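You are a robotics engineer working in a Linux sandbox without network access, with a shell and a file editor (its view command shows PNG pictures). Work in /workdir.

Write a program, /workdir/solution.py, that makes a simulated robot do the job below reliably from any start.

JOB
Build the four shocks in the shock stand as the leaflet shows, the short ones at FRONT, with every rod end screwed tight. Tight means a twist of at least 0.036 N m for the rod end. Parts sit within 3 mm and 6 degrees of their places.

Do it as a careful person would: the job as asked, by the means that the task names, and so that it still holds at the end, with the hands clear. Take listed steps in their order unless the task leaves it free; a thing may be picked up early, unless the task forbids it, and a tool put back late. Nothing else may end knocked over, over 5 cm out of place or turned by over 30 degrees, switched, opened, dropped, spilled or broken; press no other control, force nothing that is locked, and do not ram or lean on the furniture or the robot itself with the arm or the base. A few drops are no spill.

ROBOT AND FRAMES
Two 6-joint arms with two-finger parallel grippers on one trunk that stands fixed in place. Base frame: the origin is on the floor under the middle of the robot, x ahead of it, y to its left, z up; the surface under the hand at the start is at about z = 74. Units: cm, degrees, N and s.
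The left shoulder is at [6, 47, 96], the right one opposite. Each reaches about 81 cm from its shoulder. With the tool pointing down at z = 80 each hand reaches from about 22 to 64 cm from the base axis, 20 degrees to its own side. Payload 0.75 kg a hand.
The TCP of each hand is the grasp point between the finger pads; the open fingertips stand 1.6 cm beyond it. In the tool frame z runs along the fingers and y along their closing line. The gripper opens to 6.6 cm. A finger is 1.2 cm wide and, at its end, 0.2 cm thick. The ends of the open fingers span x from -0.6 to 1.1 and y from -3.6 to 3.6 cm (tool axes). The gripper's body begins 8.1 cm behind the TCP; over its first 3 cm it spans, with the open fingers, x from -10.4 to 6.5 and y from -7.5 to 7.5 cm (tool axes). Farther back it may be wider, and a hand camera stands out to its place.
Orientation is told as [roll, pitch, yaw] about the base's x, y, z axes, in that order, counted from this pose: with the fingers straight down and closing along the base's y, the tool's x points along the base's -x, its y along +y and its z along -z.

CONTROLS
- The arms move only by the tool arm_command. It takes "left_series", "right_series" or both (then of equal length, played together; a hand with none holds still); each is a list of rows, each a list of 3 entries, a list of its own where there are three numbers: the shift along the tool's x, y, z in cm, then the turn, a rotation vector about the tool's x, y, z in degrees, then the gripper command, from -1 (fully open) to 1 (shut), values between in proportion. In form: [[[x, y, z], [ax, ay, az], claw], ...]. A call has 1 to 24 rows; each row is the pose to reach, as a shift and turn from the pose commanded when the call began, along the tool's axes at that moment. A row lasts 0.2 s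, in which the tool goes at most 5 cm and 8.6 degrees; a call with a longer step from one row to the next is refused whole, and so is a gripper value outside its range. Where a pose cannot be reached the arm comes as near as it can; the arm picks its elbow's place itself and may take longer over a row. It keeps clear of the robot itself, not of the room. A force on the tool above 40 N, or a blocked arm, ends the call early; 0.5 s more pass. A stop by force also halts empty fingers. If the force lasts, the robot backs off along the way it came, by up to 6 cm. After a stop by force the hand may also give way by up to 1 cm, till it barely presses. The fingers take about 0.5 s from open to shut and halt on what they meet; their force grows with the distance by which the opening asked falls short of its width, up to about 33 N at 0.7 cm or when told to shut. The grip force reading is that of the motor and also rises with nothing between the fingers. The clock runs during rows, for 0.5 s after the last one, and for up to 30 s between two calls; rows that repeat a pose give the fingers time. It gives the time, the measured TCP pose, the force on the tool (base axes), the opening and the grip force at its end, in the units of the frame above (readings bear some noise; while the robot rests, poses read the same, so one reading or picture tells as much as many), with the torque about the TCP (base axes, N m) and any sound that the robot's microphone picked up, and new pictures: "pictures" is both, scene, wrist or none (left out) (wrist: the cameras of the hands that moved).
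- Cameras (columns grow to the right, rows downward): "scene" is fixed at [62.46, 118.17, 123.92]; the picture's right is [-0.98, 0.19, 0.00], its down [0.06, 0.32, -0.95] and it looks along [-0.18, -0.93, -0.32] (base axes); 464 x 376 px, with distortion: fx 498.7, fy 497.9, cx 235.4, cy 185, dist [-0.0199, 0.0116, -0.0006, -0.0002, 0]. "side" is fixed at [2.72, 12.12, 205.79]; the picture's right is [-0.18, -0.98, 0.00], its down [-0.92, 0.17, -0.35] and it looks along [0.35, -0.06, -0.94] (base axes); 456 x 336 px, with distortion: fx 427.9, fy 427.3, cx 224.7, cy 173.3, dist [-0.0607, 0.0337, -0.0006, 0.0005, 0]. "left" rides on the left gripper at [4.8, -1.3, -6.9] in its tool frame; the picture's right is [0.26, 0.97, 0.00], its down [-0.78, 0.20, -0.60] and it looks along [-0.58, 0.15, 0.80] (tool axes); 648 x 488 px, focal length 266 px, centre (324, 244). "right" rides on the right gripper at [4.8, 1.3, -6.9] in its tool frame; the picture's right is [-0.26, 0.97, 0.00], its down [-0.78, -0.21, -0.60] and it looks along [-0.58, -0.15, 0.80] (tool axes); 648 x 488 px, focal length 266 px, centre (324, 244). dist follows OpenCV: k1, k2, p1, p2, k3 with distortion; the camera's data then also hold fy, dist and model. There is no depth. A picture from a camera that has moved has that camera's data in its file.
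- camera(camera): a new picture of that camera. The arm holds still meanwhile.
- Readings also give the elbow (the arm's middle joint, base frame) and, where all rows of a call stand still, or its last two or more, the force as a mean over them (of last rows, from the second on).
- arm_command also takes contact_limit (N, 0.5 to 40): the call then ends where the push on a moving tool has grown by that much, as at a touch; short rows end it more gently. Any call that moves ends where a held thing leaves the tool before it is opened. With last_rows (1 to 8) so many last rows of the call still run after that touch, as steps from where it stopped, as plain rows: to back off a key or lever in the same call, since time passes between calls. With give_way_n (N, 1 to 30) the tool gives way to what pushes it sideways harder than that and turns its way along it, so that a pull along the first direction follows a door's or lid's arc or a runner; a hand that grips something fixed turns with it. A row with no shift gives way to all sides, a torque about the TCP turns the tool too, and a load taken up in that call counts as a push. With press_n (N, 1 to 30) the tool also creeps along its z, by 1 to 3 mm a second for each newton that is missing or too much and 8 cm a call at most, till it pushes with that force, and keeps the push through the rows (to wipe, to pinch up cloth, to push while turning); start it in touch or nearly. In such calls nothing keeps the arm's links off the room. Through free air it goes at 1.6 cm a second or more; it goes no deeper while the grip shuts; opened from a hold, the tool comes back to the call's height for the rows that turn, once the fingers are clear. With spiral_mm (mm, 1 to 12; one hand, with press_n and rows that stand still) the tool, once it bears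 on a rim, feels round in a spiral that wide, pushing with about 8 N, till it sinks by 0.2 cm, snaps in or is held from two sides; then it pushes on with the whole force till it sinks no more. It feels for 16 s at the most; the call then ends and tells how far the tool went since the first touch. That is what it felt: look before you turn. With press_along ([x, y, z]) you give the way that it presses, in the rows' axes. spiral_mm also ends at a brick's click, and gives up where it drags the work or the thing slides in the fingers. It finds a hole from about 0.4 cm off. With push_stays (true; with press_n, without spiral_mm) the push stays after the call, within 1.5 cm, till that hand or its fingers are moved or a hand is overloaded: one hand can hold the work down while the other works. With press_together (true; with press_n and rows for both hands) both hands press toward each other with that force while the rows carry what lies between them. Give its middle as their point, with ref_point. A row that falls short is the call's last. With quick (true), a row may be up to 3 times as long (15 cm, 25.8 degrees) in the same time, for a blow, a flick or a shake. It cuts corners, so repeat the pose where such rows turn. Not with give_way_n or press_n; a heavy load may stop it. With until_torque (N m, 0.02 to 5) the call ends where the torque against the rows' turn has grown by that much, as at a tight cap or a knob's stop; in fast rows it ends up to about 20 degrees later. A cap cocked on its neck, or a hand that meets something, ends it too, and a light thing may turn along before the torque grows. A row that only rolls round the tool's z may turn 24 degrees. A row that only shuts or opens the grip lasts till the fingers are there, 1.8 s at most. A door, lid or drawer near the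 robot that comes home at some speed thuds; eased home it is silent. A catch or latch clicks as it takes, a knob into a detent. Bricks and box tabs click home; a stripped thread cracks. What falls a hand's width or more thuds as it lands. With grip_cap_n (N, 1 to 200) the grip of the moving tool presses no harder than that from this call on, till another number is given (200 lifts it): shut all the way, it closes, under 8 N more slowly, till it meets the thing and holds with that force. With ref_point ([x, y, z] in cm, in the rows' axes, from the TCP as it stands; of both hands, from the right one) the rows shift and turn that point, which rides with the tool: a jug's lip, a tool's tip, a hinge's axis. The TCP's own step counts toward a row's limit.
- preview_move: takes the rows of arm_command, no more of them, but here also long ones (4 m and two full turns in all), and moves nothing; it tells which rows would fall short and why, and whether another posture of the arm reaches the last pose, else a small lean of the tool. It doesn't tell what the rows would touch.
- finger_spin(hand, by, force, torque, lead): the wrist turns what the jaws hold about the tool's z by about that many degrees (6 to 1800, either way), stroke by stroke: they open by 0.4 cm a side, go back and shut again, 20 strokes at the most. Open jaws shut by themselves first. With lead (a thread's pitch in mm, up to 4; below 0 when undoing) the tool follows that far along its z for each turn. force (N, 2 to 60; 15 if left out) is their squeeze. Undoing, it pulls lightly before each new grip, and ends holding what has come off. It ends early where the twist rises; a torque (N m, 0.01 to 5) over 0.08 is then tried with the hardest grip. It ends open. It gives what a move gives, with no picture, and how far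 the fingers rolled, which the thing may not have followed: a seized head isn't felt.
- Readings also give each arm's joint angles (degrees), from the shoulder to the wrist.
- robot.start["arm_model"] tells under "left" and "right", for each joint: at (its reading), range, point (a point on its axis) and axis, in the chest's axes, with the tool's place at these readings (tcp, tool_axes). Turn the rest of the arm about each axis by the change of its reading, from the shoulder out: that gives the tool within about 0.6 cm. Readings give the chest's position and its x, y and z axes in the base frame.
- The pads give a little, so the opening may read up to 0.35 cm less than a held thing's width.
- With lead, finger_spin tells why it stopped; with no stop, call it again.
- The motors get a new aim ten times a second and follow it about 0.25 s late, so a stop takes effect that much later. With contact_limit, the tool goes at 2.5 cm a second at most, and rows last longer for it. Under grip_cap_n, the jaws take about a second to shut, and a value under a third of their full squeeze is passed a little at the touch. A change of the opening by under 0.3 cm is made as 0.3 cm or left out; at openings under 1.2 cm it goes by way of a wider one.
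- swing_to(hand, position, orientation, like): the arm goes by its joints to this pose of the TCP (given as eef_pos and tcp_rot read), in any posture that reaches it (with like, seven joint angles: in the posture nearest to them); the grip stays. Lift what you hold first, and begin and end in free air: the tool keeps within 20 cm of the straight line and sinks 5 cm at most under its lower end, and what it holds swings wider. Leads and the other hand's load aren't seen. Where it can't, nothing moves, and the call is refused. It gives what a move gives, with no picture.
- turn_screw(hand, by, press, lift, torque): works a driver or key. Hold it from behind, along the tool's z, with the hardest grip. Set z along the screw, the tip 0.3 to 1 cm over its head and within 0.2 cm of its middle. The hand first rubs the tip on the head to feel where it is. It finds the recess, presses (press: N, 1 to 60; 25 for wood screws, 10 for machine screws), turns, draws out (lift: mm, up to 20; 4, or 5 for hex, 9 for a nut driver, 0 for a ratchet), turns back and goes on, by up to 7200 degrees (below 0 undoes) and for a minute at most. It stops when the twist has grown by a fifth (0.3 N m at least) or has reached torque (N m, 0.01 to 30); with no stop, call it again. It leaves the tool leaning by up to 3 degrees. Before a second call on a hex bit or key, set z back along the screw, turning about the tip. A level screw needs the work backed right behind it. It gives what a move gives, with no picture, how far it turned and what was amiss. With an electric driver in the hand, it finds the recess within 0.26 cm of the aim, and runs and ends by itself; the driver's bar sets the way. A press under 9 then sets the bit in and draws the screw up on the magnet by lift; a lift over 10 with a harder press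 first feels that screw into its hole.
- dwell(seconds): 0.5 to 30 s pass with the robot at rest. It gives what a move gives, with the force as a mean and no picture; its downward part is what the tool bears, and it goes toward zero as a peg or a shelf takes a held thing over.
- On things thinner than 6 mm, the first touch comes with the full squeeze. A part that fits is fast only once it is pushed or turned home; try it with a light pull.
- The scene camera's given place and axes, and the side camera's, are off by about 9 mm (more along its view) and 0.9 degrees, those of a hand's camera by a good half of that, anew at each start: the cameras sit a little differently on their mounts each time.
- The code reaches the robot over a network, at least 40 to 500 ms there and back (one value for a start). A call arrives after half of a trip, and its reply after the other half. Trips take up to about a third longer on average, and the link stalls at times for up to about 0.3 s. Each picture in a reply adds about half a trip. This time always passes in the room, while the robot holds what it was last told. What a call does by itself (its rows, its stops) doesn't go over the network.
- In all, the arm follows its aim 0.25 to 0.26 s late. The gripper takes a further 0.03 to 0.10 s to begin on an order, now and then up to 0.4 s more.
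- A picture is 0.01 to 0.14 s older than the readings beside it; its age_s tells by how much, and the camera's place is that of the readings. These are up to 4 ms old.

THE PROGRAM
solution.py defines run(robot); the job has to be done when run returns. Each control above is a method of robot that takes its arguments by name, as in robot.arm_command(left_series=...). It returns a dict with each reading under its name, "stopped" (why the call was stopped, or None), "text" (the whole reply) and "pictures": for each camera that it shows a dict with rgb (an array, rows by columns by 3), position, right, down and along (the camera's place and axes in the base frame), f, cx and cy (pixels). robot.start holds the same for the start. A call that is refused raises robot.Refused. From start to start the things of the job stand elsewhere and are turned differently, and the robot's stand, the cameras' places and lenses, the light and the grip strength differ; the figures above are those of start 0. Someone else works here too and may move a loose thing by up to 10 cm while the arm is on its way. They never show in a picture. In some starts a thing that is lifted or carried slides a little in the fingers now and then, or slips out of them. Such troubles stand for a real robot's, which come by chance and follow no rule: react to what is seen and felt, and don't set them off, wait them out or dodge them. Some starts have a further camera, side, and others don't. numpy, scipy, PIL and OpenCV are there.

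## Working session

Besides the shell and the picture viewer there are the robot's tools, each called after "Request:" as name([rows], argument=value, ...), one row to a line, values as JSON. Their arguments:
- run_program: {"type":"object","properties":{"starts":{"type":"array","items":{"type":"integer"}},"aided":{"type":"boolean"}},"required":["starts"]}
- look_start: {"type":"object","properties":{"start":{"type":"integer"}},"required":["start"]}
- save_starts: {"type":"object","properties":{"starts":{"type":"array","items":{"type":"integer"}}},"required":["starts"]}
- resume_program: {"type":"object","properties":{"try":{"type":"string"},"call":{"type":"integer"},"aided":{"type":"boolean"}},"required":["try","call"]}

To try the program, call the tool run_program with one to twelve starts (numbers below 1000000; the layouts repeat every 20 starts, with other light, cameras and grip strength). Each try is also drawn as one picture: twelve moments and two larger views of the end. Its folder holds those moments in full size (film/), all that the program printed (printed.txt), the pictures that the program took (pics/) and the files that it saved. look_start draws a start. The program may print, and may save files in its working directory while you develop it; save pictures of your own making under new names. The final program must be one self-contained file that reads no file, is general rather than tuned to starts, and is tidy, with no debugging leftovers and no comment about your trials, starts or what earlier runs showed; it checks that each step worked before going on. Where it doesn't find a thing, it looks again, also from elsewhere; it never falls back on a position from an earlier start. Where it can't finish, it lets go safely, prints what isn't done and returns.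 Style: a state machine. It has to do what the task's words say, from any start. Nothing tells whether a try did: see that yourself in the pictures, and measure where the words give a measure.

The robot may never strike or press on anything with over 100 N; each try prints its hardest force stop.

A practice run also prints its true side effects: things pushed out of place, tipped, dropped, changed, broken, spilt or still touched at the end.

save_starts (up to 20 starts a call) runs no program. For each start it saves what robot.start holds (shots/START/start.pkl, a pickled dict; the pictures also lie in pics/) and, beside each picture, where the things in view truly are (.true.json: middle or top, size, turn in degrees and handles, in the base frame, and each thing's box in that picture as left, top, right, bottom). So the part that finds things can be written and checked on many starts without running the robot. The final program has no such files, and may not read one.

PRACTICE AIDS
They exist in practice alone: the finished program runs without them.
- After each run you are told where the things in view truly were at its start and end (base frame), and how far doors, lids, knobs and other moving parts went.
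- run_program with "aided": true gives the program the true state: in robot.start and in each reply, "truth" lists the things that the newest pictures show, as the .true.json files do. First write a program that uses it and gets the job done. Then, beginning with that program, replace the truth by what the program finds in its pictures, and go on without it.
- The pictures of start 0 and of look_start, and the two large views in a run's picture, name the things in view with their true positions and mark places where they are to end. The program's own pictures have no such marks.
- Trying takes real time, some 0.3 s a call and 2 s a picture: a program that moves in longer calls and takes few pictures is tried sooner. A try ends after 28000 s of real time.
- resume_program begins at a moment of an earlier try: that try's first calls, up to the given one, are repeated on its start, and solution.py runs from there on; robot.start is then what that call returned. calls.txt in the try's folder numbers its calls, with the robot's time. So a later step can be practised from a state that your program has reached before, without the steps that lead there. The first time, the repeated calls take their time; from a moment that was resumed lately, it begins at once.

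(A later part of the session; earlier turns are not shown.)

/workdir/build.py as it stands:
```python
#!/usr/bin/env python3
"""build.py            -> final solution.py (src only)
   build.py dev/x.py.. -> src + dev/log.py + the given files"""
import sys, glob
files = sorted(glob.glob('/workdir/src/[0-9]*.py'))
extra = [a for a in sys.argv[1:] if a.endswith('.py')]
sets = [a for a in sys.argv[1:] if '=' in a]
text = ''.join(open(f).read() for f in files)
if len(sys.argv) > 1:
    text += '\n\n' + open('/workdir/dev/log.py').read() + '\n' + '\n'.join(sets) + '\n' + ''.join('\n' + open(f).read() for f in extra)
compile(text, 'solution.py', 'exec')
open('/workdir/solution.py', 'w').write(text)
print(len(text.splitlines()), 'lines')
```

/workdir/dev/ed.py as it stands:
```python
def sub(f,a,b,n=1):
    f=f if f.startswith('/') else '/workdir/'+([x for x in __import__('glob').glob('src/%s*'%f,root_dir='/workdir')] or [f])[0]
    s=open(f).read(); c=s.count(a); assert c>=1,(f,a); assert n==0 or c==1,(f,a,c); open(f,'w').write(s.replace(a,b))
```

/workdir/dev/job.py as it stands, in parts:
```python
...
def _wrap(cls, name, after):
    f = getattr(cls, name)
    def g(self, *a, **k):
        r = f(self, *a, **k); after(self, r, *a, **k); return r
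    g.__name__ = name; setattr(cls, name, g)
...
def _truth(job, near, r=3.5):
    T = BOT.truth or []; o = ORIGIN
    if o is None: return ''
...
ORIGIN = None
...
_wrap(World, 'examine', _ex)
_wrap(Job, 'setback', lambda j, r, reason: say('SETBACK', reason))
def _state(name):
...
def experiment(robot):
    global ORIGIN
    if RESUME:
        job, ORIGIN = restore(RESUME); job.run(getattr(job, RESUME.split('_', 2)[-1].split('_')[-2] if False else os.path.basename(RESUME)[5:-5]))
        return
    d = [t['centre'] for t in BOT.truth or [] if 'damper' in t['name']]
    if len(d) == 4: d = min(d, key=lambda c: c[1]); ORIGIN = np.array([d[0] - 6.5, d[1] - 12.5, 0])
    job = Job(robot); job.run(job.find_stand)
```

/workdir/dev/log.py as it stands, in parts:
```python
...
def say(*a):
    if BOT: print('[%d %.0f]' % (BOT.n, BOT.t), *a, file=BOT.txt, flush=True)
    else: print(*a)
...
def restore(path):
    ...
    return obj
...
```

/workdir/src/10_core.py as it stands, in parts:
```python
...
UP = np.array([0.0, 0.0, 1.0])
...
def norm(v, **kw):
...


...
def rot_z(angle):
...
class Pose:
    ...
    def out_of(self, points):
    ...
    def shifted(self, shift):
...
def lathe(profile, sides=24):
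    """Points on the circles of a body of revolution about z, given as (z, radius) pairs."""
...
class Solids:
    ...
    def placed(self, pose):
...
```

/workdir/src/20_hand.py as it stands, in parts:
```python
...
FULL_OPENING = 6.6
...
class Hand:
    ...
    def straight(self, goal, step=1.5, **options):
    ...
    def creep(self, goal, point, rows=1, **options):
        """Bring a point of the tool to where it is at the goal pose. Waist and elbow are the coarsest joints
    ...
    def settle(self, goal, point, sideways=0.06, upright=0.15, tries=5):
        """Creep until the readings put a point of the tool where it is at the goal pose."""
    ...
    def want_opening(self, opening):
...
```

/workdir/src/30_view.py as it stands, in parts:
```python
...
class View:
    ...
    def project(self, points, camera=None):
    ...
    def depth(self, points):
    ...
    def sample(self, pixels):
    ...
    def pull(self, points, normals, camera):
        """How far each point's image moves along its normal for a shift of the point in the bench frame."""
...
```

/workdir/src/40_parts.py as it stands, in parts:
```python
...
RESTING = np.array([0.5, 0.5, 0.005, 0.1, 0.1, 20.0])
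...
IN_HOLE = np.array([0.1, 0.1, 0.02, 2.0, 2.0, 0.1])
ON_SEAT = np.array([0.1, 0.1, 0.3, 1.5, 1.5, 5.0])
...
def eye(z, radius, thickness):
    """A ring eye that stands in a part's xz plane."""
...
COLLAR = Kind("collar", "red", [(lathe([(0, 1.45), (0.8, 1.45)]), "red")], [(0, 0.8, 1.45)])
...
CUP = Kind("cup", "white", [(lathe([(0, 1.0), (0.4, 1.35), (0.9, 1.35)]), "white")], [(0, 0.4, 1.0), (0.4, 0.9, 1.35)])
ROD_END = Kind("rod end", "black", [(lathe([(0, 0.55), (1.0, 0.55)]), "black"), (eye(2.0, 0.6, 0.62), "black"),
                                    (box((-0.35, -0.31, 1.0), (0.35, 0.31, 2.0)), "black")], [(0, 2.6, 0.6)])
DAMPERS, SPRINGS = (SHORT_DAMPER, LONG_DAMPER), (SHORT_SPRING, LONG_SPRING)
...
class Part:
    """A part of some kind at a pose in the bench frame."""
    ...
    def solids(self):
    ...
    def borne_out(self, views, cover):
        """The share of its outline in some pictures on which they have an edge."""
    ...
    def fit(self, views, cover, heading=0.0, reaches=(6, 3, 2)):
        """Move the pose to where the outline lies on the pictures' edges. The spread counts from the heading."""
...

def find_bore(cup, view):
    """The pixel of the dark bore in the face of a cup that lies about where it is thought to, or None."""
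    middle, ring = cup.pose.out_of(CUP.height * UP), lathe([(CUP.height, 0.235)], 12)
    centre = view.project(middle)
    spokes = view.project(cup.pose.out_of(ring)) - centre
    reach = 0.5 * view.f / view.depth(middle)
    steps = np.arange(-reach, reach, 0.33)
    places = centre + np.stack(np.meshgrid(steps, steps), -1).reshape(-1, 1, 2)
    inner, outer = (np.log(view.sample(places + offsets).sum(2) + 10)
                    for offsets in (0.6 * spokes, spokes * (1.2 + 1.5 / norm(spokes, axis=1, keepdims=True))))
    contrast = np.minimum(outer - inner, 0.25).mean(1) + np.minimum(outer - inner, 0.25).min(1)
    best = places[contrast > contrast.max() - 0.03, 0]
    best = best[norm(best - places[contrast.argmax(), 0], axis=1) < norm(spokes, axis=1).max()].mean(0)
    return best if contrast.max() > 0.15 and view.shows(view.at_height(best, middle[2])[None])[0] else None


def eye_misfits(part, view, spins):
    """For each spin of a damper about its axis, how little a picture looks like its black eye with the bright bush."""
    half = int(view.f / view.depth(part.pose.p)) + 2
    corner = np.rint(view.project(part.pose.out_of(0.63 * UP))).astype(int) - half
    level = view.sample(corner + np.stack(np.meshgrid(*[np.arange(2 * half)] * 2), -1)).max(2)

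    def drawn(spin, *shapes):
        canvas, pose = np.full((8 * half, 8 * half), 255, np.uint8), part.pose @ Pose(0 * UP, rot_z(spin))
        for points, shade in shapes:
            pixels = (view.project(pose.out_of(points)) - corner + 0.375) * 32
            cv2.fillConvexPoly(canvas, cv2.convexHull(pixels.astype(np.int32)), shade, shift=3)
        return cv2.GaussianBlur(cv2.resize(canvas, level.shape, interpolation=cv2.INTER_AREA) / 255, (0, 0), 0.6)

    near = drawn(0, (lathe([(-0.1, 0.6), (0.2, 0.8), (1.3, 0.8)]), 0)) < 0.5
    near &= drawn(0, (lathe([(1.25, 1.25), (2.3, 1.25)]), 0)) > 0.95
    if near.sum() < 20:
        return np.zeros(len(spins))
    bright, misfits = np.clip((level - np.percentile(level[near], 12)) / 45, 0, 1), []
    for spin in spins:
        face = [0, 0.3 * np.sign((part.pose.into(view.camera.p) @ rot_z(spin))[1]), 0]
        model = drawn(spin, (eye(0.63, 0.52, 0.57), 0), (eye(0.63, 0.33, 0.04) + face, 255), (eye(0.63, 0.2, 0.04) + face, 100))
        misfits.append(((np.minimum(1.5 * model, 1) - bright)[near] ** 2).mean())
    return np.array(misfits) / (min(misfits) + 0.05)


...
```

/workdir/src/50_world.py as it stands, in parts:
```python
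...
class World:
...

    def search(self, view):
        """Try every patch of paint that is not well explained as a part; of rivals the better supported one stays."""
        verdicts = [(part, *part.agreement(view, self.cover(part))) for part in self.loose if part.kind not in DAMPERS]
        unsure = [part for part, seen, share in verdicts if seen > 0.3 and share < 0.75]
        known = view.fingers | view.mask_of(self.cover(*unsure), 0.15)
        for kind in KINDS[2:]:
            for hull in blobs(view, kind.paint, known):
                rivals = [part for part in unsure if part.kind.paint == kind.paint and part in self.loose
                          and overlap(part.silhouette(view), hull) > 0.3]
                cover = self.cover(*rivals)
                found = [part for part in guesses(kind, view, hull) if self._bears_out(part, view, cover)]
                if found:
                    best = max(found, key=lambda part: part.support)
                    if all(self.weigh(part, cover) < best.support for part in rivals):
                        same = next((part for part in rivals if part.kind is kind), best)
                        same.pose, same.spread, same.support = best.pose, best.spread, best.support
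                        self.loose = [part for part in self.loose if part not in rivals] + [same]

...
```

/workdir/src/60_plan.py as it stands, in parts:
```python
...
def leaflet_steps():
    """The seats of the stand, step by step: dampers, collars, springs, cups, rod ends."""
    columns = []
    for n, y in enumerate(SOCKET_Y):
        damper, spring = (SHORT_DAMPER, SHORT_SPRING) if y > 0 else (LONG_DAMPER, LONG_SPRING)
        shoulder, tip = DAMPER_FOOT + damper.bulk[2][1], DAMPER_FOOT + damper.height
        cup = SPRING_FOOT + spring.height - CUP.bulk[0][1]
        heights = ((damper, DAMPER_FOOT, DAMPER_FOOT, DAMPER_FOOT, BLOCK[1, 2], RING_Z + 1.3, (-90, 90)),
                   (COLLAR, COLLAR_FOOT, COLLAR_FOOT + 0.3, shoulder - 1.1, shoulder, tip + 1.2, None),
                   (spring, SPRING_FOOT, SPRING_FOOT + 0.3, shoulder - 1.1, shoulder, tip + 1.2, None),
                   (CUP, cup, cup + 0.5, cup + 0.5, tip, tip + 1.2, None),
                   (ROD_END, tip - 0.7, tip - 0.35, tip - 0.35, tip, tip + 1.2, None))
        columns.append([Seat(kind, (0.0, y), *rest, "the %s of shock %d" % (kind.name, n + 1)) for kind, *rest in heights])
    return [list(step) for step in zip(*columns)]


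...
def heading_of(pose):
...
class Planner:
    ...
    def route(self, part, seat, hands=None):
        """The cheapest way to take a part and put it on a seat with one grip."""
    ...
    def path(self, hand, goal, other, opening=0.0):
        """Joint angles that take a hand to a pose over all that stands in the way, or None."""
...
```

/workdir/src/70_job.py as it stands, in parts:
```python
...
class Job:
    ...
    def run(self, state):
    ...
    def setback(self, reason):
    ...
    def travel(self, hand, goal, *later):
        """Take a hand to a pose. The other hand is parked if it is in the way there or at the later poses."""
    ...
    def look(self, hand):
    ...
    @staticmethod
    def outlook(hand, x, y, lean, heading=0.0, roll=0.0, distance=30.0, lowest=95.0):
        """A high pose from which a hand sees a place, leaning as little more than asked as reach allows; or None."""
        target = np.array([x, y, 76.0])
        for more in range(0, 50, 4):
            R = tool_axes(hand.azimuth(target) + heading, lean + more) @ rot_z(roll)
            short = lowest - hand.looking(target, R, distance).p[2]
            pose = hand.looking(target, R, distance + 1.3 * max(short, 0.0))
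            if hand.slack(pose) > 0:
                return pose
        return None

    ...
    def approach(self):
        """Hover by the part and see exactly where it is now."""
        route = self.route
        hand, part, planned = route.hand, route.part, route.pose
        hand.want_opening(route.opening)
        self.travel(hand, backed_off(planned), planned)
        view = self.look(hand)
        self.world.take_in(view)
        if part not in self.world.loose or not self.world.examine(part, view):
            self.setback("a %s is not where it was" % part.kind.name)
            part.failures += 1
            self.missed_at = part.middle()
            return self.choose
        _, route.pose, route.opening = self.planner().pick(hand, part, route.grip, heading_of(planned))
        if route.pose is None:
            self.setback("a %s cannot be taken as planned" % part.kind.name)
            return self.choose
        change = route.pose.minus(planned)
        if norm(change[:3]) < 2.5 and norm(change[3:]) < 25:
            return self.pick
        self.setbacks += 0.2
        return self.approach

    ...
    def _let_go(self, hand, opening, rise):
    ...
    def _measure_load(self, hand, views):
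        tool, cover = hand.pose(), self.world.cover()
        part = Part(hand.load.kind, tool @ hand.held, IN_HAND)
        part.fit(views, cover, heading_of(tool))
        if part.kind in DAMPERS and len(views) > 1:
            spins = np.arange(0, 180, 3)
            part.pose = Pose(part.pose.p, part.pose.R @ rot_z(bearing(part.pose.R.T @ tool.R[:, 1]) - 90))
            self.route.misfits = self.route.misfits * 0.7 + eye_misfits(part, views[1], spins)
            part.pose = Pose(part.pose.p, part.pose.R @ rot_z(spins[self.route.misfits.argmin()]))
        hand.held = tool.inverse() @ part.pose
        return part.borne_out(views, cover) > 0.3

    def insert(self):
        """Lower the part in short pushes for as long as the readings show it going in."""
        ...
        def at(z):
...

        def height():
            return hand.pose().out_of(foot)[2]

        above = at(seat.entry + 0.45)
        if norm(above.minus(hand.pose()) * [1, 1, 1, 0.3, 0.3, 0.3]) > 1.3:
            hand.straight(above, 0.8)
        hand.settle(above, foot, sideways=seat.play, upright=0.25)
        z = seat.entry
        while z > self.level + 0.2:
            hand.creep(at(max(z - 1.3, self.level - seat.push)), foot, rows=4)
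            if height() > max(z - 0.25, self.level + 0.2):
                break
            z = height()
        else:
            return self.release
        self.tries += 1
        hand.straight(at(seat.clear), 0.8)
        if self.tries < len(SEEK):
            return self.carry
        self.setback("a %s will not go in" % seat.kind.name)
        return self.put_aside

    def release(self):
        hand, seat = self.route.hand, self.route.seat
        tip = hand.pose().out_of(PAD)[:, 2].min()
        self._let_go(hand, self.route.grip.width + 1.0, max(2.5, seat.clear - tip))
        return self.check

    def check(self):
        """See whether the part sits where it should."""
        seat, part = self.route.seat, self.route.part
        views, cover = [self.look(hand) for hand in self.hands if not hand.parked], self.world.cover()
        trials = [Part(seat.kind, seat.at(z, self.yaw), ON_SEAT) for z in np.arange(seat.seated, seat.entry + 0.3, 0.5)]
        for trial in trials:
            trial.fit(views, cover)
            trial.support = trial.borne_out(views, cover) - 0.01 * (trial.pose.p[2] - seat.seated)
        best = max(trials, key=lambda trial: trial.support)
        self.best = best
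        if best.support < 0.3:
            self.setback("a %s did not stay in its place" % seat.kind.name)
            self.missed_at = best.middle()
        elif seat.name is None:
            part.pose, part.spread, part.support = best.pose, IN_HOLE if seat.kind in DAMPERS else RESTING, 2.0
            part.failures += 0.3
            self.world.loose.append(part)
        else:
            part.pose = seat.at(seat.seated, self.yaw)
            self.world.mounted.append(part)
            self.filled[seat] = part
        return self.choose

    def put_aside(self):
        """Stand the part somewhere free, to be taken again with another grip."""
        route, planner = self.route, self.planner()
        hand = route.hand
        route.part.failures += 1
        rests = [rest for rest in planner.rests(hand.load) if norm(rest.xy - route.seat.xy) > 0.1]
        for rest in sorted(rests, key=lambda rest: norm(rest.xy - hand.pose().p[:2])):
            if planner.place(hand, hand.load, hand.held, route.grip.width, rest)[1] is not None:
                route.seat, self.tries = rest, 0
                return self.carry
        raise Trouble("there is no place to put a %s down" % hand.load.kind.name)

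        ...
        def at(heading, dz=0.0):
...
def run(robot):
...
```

View /workdir/v/m.png

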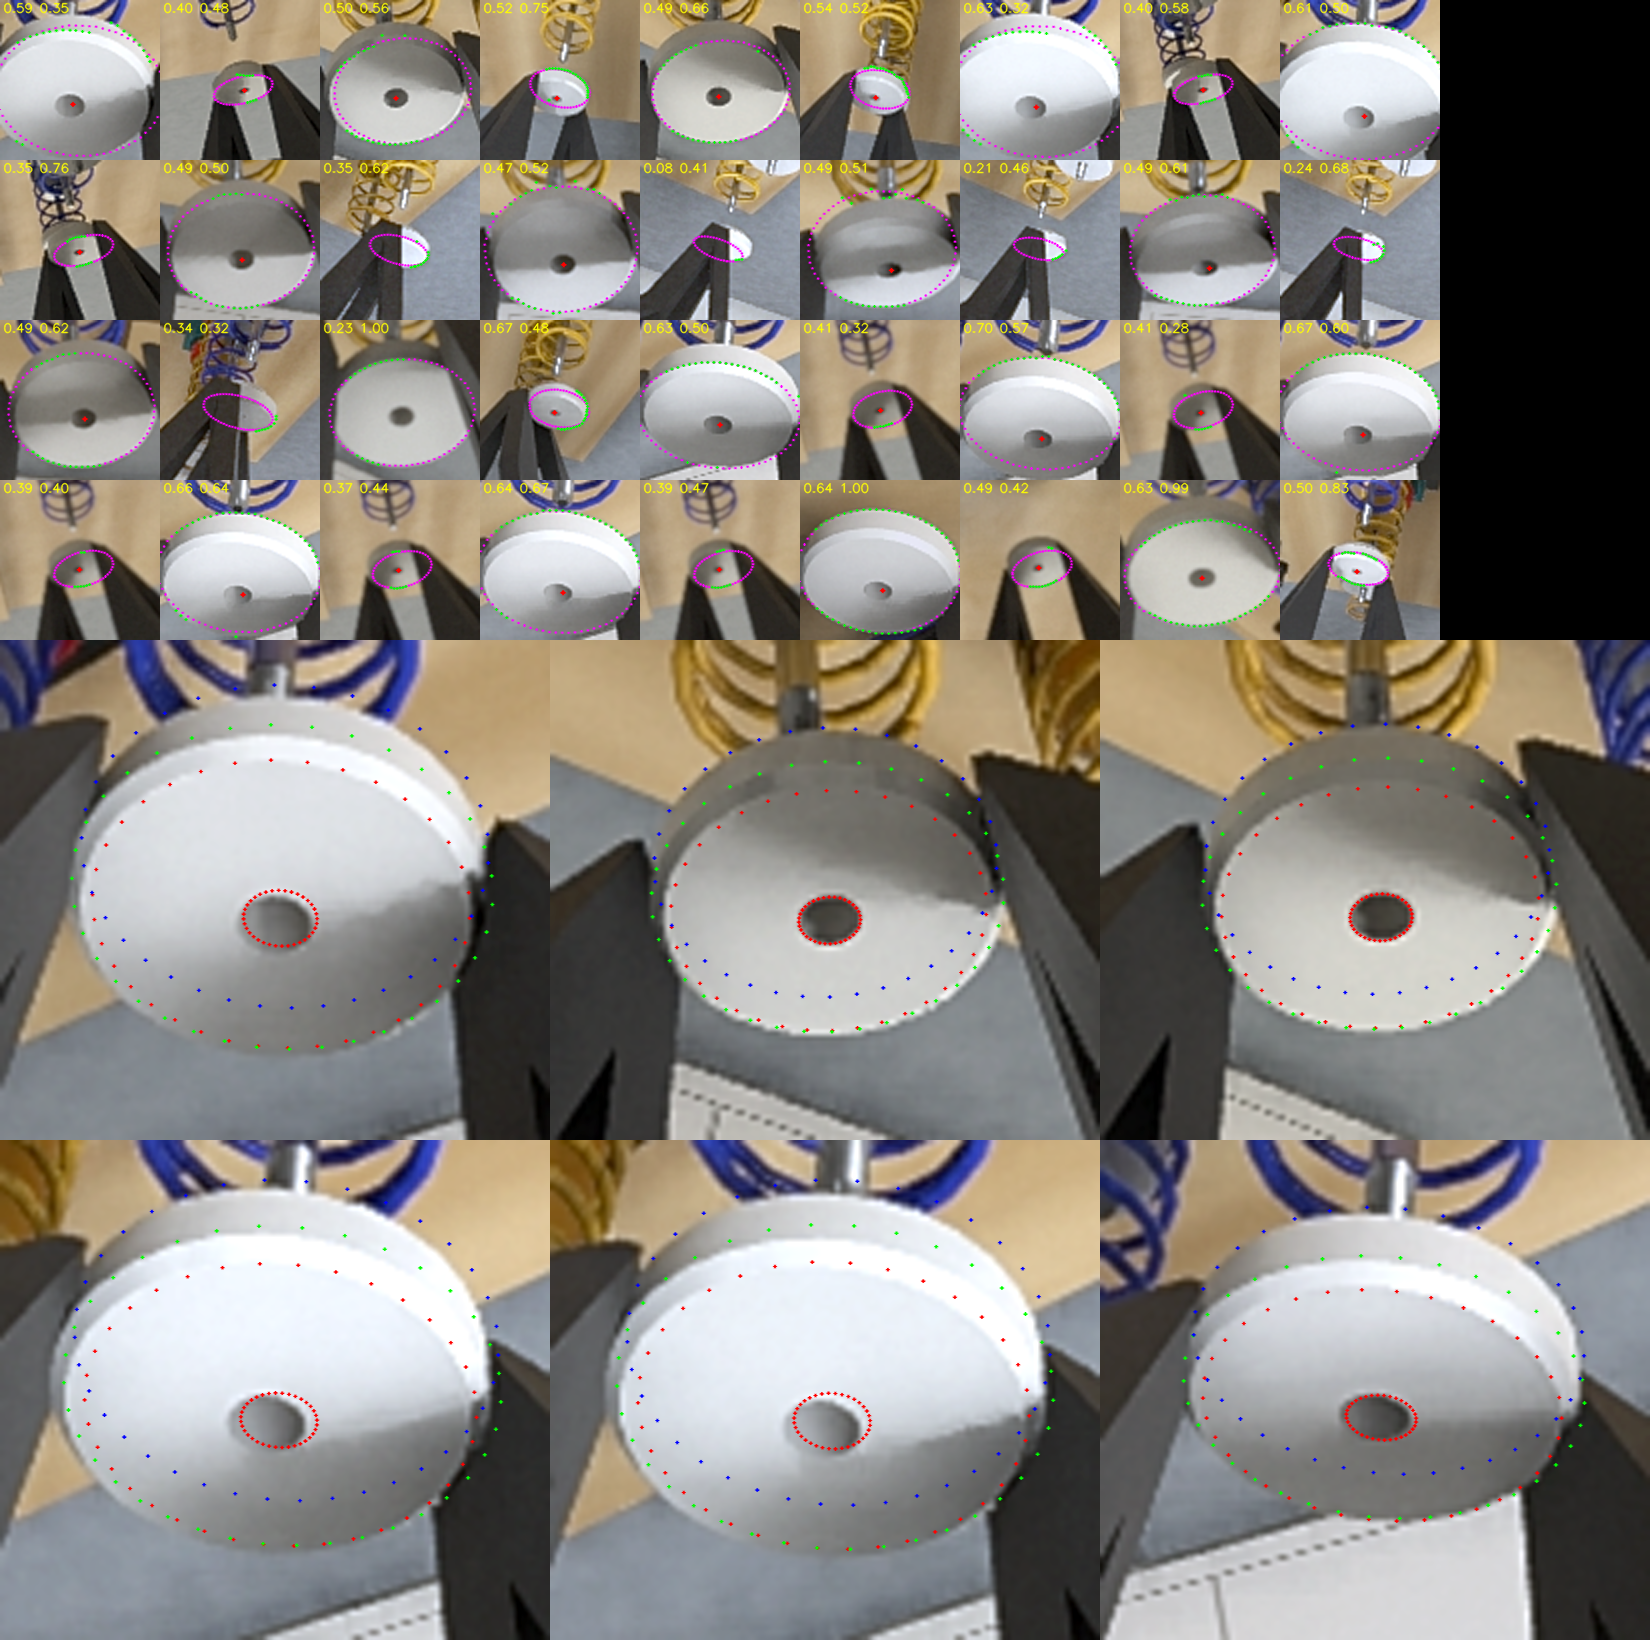

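```bash
cd /workdir && cat > /tmp/e.py <<'E'
import sys,re; sys.path.insert(0,'/workdir/dev')
from ed import sub
s=open('/workdir/src/40_parts.py').read()
a=s.index('def find_bore('); b=s.index('def eye_misfits(')
s=s[:a]+'''def centre_on_bore(cup, views, heading):
    """Shift a cup to where the pictures have the dark bore in its face. Returns whether any of them has it."""
    middle, ring = cup.pose.out_of(CUP.height * UP), cup.pose.out_of(lathe([(CUP.height, 0.235)], 12))
    H, g = rot_z(heading) * cup.spread[:3] ** -2.0 @ rot_z(-heading), np.zeros(3)
    for view in views:
        centre = view.project(middle)
        spokes = view.project(ring) - centre
        lengths = norm(spokes, axis=1, keepdims=True)
        steps = np.linspace(-0.5, 0.5, 61) * view.f / view.depth(middle)
        shifts = np.stack(np.meshgrid(steps, steps), -1).reshape(-1, 2)
        inner, outer = (np.log(view.sample(centre + shifts[:, None] + spokes * scale).sum(2) + 10)
                        for scale in (0.6, 1.2 + 1.5 / lengths))
        rise = np.minimum(outer - inner, 0.25)
        contrast = rise.mean(1) + rise.min(1)
        if contrast.max() > 0.15:
            top = (contrast > contrast.max() - 0.03) & (norm(shifts - shifts[contrast.argmax()], axis=1) < lengths.max())
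            J = view.pull(np.array([middle, middle]), np.eye(2), view.camera)
            H, g = H + J.T @ J, g + J.T @ shifts[top].mean(0)
    cup.pose = cup.pose.shifted(np.linalg.solve(H, g))
    return g.any()


'''+s[b:]
open('/workdir/src/40_parts.py','w').write(s)
sub('70','''        part.fit(views, cover, heading_of(tool))
        if part.kind in DAMPERS''','''        centred = part.kind is CUP and centre_on_bore(part, views, heading_of(tool))
        if not centred:
            part.fit(views, cover, heading_of(tool))
        if part.kind in DAMPERS''')
sub('70','''        return part.borne_out(views, cover) > 0.3
''','''        return centred or part.borne_out(views, cover) > 0.3
''')
sub('60','(ROD_END, tip - 0.7, tip - 0.35, tip - 0.35, tip, tip + 1.2, None))','(ROD_END, tip - 0.5, tip - 0.1, tip - 0.1, tip, tip + 1.2, None))')
sub('70','''        z = seat.entry
        while z > self.level + 0.2:
            hand.creep(at(max(z - 1.3, self.level - seat.push)), foot, rows=4)
            if height() > max(z - 0.25, self.level + 0.2):
                break
            z = height()
        else:
            return self.release
        self.tries += 1
        hand.straight(at(seat.clear), 0.8)
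''','''        z, before = seat.entry, np.inf
        while z < before - 0.25 and (z > self.level + 0.2 or before == np.inf):
            hand.creep(at(max(z - 1.3, self.level - seat.push)), foot, rows=4)
            z, before = height(), z
        if z < self.level + 0.2 and (seat not in self.steps[-1] or self._has_caught(hand, seat)):
            return self.release
        self.tries += 1
        hand.straight(at(seat.clear), 0.8)
''')
sub('70','''    def release(self):
''','''    def _has_caught(self, hand, seat):
        """Whether a rod end has taken hold of its rod: then a light pull lifts the whole shock a little."""
        pressed = hand.pose()
        hand.settle(pressed.shifted(0.65 * UP), hand.held.p, sideways=0.3, upright=0.15, tries=3)
        lift = hand.pose().p[2] - pressed.p[2]
        views = [self.look(looker) for looker in self.hands if not looker.parked]
        below = [self.filled[step[self.steps[-1].index(seat)]] for step in self.steps[:-1]]
        self.rise = self.world.rise_of(below, views, lift)
        if self.rise < lift / 2:
            return False
        hand.creep(pressed.shifted(-0.3 * UP), hand.held.p, rows=3)
        return True

    def release(self):
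''')
sub('50','''    def search(self, view):
''','''    def rise_of(self, stack, views, lift):
        """How far the parts of a shock stand above their seats, given that it is either not at all or by the lift."""
        cover, trials = self.cover(*stack), []
        for part, rise in product([part for part in stack if part.kind in (COLLAR, CUP)], (0.0, lift)):
            trial = Part(part.kind, part.pose.shifted(rise * UP), ON_SEAT)
            trial.fit(views, cover + stack[0].kind.solids.placed(stack[0].pose), reaches=(3, 2))
            trials.append((trial.borne_out(views, cover + stack[0].solids()), trial.pose.p[2] - part.pose.p[2]))
        self.trials = trials
        return max(trials)[1]

    def seen_on(self, seat, yaw, views):
        """The part that best explains the pictures, at any height on a seat."""
        cover = self.cover()
        trials = [Part(seat.kind, seat.at(z, yaw), ON_SEAT) for z in np.arange(seat.seated, seat.entry + 0.3, 0.5)]
        for trial in trials:
            trial.fit(views, cover)
            trial.support = trial.borne_out(views, cover) - 0.03 * (trial.pose.p[2] - seat.seated)
        return max(trials, key=lambda trial: trial.support)

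    def search(self, view):
''')
s=open('/workdir/src/70_job.py').read()
a=s.index('    def check(self):'); b=s.index('    def put_aside(self):')
s=s[:a]+'''    def check(self):
        """See whether the part sits where it should. Unless it plainly does, look again from other sides."""
        hand, seat, part = self.route.hand, self.route.seat, self.route.part
        views = [self.look(looker) for looker in self.hands if not looker.parked]
        highest = seat.seated + (0.75 if seat.kind is ROD_END else 0.3)
        for heading in (0, 35, -35, None):
            seen = self.world.seen_on(seat, self.yaw, views)
            if heading is None or seen.support > 0.45 and seen.pose.p[2] < highest:
                break
            pose = self.outlook(hand, *seat.xy, 30, heading, distance=20, lowest=92, z=seat.seated + seat.kind.height / 2)
            if pose:
                hand.want_opening(FULL_OPENING)
                self.travel(hand, pose)
                views.append(self.look(hand))
        self.best = seen
        if seen.support < 0.3:
            self.setback("a %s did not stay in its place" % seat.kind.name)
            self.missed_at = seen.middle()
        elif seat.name and seen.pose.p[2] < highest:
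            part.pose = seat.at(seat.seated, self.yaw)
            self.world.mounted.append(part)
            self.filled[seat] = part
        else:
            if seat.name:
                self.setback("a %s sits too high" % seat.kind.name)
            part.pose, part.spread, part.support = seen.pose, IN_HOLE if seat.kind in DAMPERS else RESTING, 2.0
            part.failures += 0.3
            self.world.loose.append(part)
        return self.choose

'''+s[b:]
open('/workdir/src/70_job.py','w').write(s)
sub('70','distance=30.0, lowest=95.0):','distance=30.0, lowest=95.0, z=76.0):')
sub('70','np.array([x, y, 76.0])','np.array([x, y, z])')
sub('70','''            part.failures += 1
            self._let_go(hand, route.opening, 4.0)''','''            part.failures += 1
            hand.mishaps.append(route.pose)
            self._let_go(hand, route.opening, 4.0)''')
sub('/workdir/dev/job.py','''_wrap(Job, 'setback',''','''_wrap(Job, '_has_caught', lambda j, r, hand, seat: say('   CAUGHT', r, 'rise %.2f' % j.rise, np.array(j.world.trials).ravel(), _truth(j, np.r_[seat.xy, 0], 1.5)))
_wrap(Job, 'setback',''')
sub('/workdir/dev/job.py','''        job, ORIGIN = restore(RESUME); job.run(getattr(job, RESUME.split('_', 2)[-1].split('_')[-2] if False else os.path.basename(RESUME)[5:-5]))
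''','''        job, ORIGIN = restore(RESUME)
        for h in job.hands: h.__dict__.setdefault('mishaps', [])
        job.setbacks = 0; new = leaflet_steps()
        for a, b in zip(sum(job.steps, []), sum(new, [])): a.__dict__.update(b.__dict__)
        exec(globals().get('PATCH', ''))
        job.run(getattr(job, os.path.basename(RESUME)[5:-5]))
''')
E
python3 /tmp/e.py; ls runs/013_start0/ck | sed -n '/0424/,/0447/p' | tr '\n' ' '; python3 build.py dev/job.py SETBACKS=3 STOP_AFTER=18 RESUME='"/workdir/runs/013_start0/ck/0424_choose_.pkl"'; sed -n 420,427p runs/013_start0/calls.txt
```

```text
0424_check.pkl 0424_choose_.pkl 0426_examine.pkl 0428_examine.pkl 0428_pick_.pkl 0433_carry_.pkl 0439_insert_.pkl 0439_load.pkl 0443_carry_.pkl 0446_insert_.pkl 0446_load.pkl 0449_carry_.pkl 0452_insert_.pkl 0452_load.pkl 0458_carry_.pkl 0461_insert_.pkl 0461_load.pkl 0468_carry_.pkl 0471_insert_.pkl 0471_load.pkl 0475_carry_.pkl 0478_insert_.pkl 0478_load.pkl 0485_carry_.pkl 0488_insert_.pkl 0488_load.pkl 0493_carry_.pkl 0496_insert_.pkl 0496_load.pkl 0500_carry_.pkl 0503_insert_.pkl 0503_load.pkl 0509_carry_.pkl 0512_insert_.pkl 0512_load.pkl 0516_carry_.pkl 0517_carry_.pkl 0517_recover_.pkl 0522_load.pkl 0523_choose_.pkl 0525_choose_.pkl 0527_choose_.pkl 0529_examine.pkl 0531_examine.pkl 0531_pick_.pkl 0537_carry_.pkl 0542_insert_.pkl 0542_load.pkl 0545_carry_.pkl 0549_insert_.pkl 0549_load.pkl 0554_carry_.pkl 0557_insert_.pkl 0557_load.pkl 0563_carry_.pkl 0566_insert_.pkl 0566_load.pkl 0571_carry_.pkl 0574_insert_.pkl 0574_load.pkl 0581_carry_.pkl 0584_insert_.pkl 0584_load.pkl 0587_carry_.pkl 0590_insert_.pkl 0590_load.pkl 0593_carry_.pkl 0596_insert_.pkl 0596_load.pkl 0599_carry_.pkl 0602_insert_.pkl 0602_load.pkl 0606_carry_.pkl 0609_insert_.pkl 0609_load.pkl 0616_carry_.pkl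 2081 lines
420 888.3 s arm_command
421 889.5 s arm_command
422 891.4 s arm_command
423 891.7 s camera
424 892.3 s camera
425 897.8 s arm_command
426 898.2 s camera
427 902.1 s arm_command
```

Request:
resume_program(try="013_start0", call=424, aided=true)

```text
start 0: the program ran to its end; ended at 1315 s after 133 calls; force stops 0; side effects: none; picture: runs/014_start0/film.png
truly, at the start (base frame, cm): short damper middle [51.5, 16.2, 80.4], turned -90.0 degrees; spring collar middle [35.0, 35.7, 74.4], turned -95.0 degrees; short spring middle [57.3, -14.5, 77.0], turned 55.0 degrees; spring cup middle [33.5, 6.9, 75.3], turned -90.0 degrees; short damper middle [51.5, 27.2, 80.4], turned -65.0 degrees; spring collar middle [33.5, 20.4, 75.3], turned -90.0 degrees; short spring middle [37.5, -22.5, 77.9], turned 45.0 degrees; spring cup middle [30.0, 1.3, 75.3], turned 36.0 degrees; long damper middle [51.5, 10.7, 81.2], turned -110.0 degrees; spring collar middle [33.5, 14.6, 75.3], turned -90.0 degrees; long spring middle [38.8, -27.4, 78.7], turned 71.0 degrees; spring cup middle [39.6, -16.2, 75.3], turned 1.0 degrees; long damper middle [51.5, 21.7, 81.2], turned -80.0 degrees; spring collar middle [42.5, 39.4, 74.4], turned -126.0 degrees; long spring middle [46.7, -30.3, 78.7], turned -114.0 degrees; spring cup middle [42.7, -20.5, 75.3], turned -87.0 degrees
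truly, at the end (base frame, cm): short damper middle [45.0, 5.4, 81.2], turned -91.0 degrees; spring collar middle [45.1, -4.2, 78.7], turned 128.0 degrees; short spring middle [45.0, 5.4, 82.1], turned 68.0 degrees; spring cup middle [45.0, 0.6, 85.1], turned -81.0 degrees; short damper middle [45.0, 0.6, 81.2], turned -89.0 degrees; spring collar middle [45.0, 5.4, 78.7], turned -90.0 degrees; short spring middle [44.9, 0.6, 82.1], turned 94.0 degrees; spring cup middle [45.0, 5.4, 85.1], turned 49.0 degrees; long damper middle [45.1, -4.1, 82.0], turned -96.0 degrees; spring collar middle [45.1, -8.9, 78.7], turned -79.0 degrees; long spring middle [45.1, -8.9, 82.9], turned 91.0 degrees; spring cup middle [45.0, -4.2, 86.7], turned -6.0 degrees; long damper middle [45.1, -9.0, 82.0], turned -90.0 degrees; spring collar middle [45.0, 0.6, 78.7], turned -150.0 degrees; long spring middle [45.1, -4.2, 82.9], turned -125.0 degrees; spring cup middle [45.1, -8.9, 86.7], turned -73.0 degrees
Not done: the rod end of shock 1 is not in place; the rod end of shock 2 is not in place;
```

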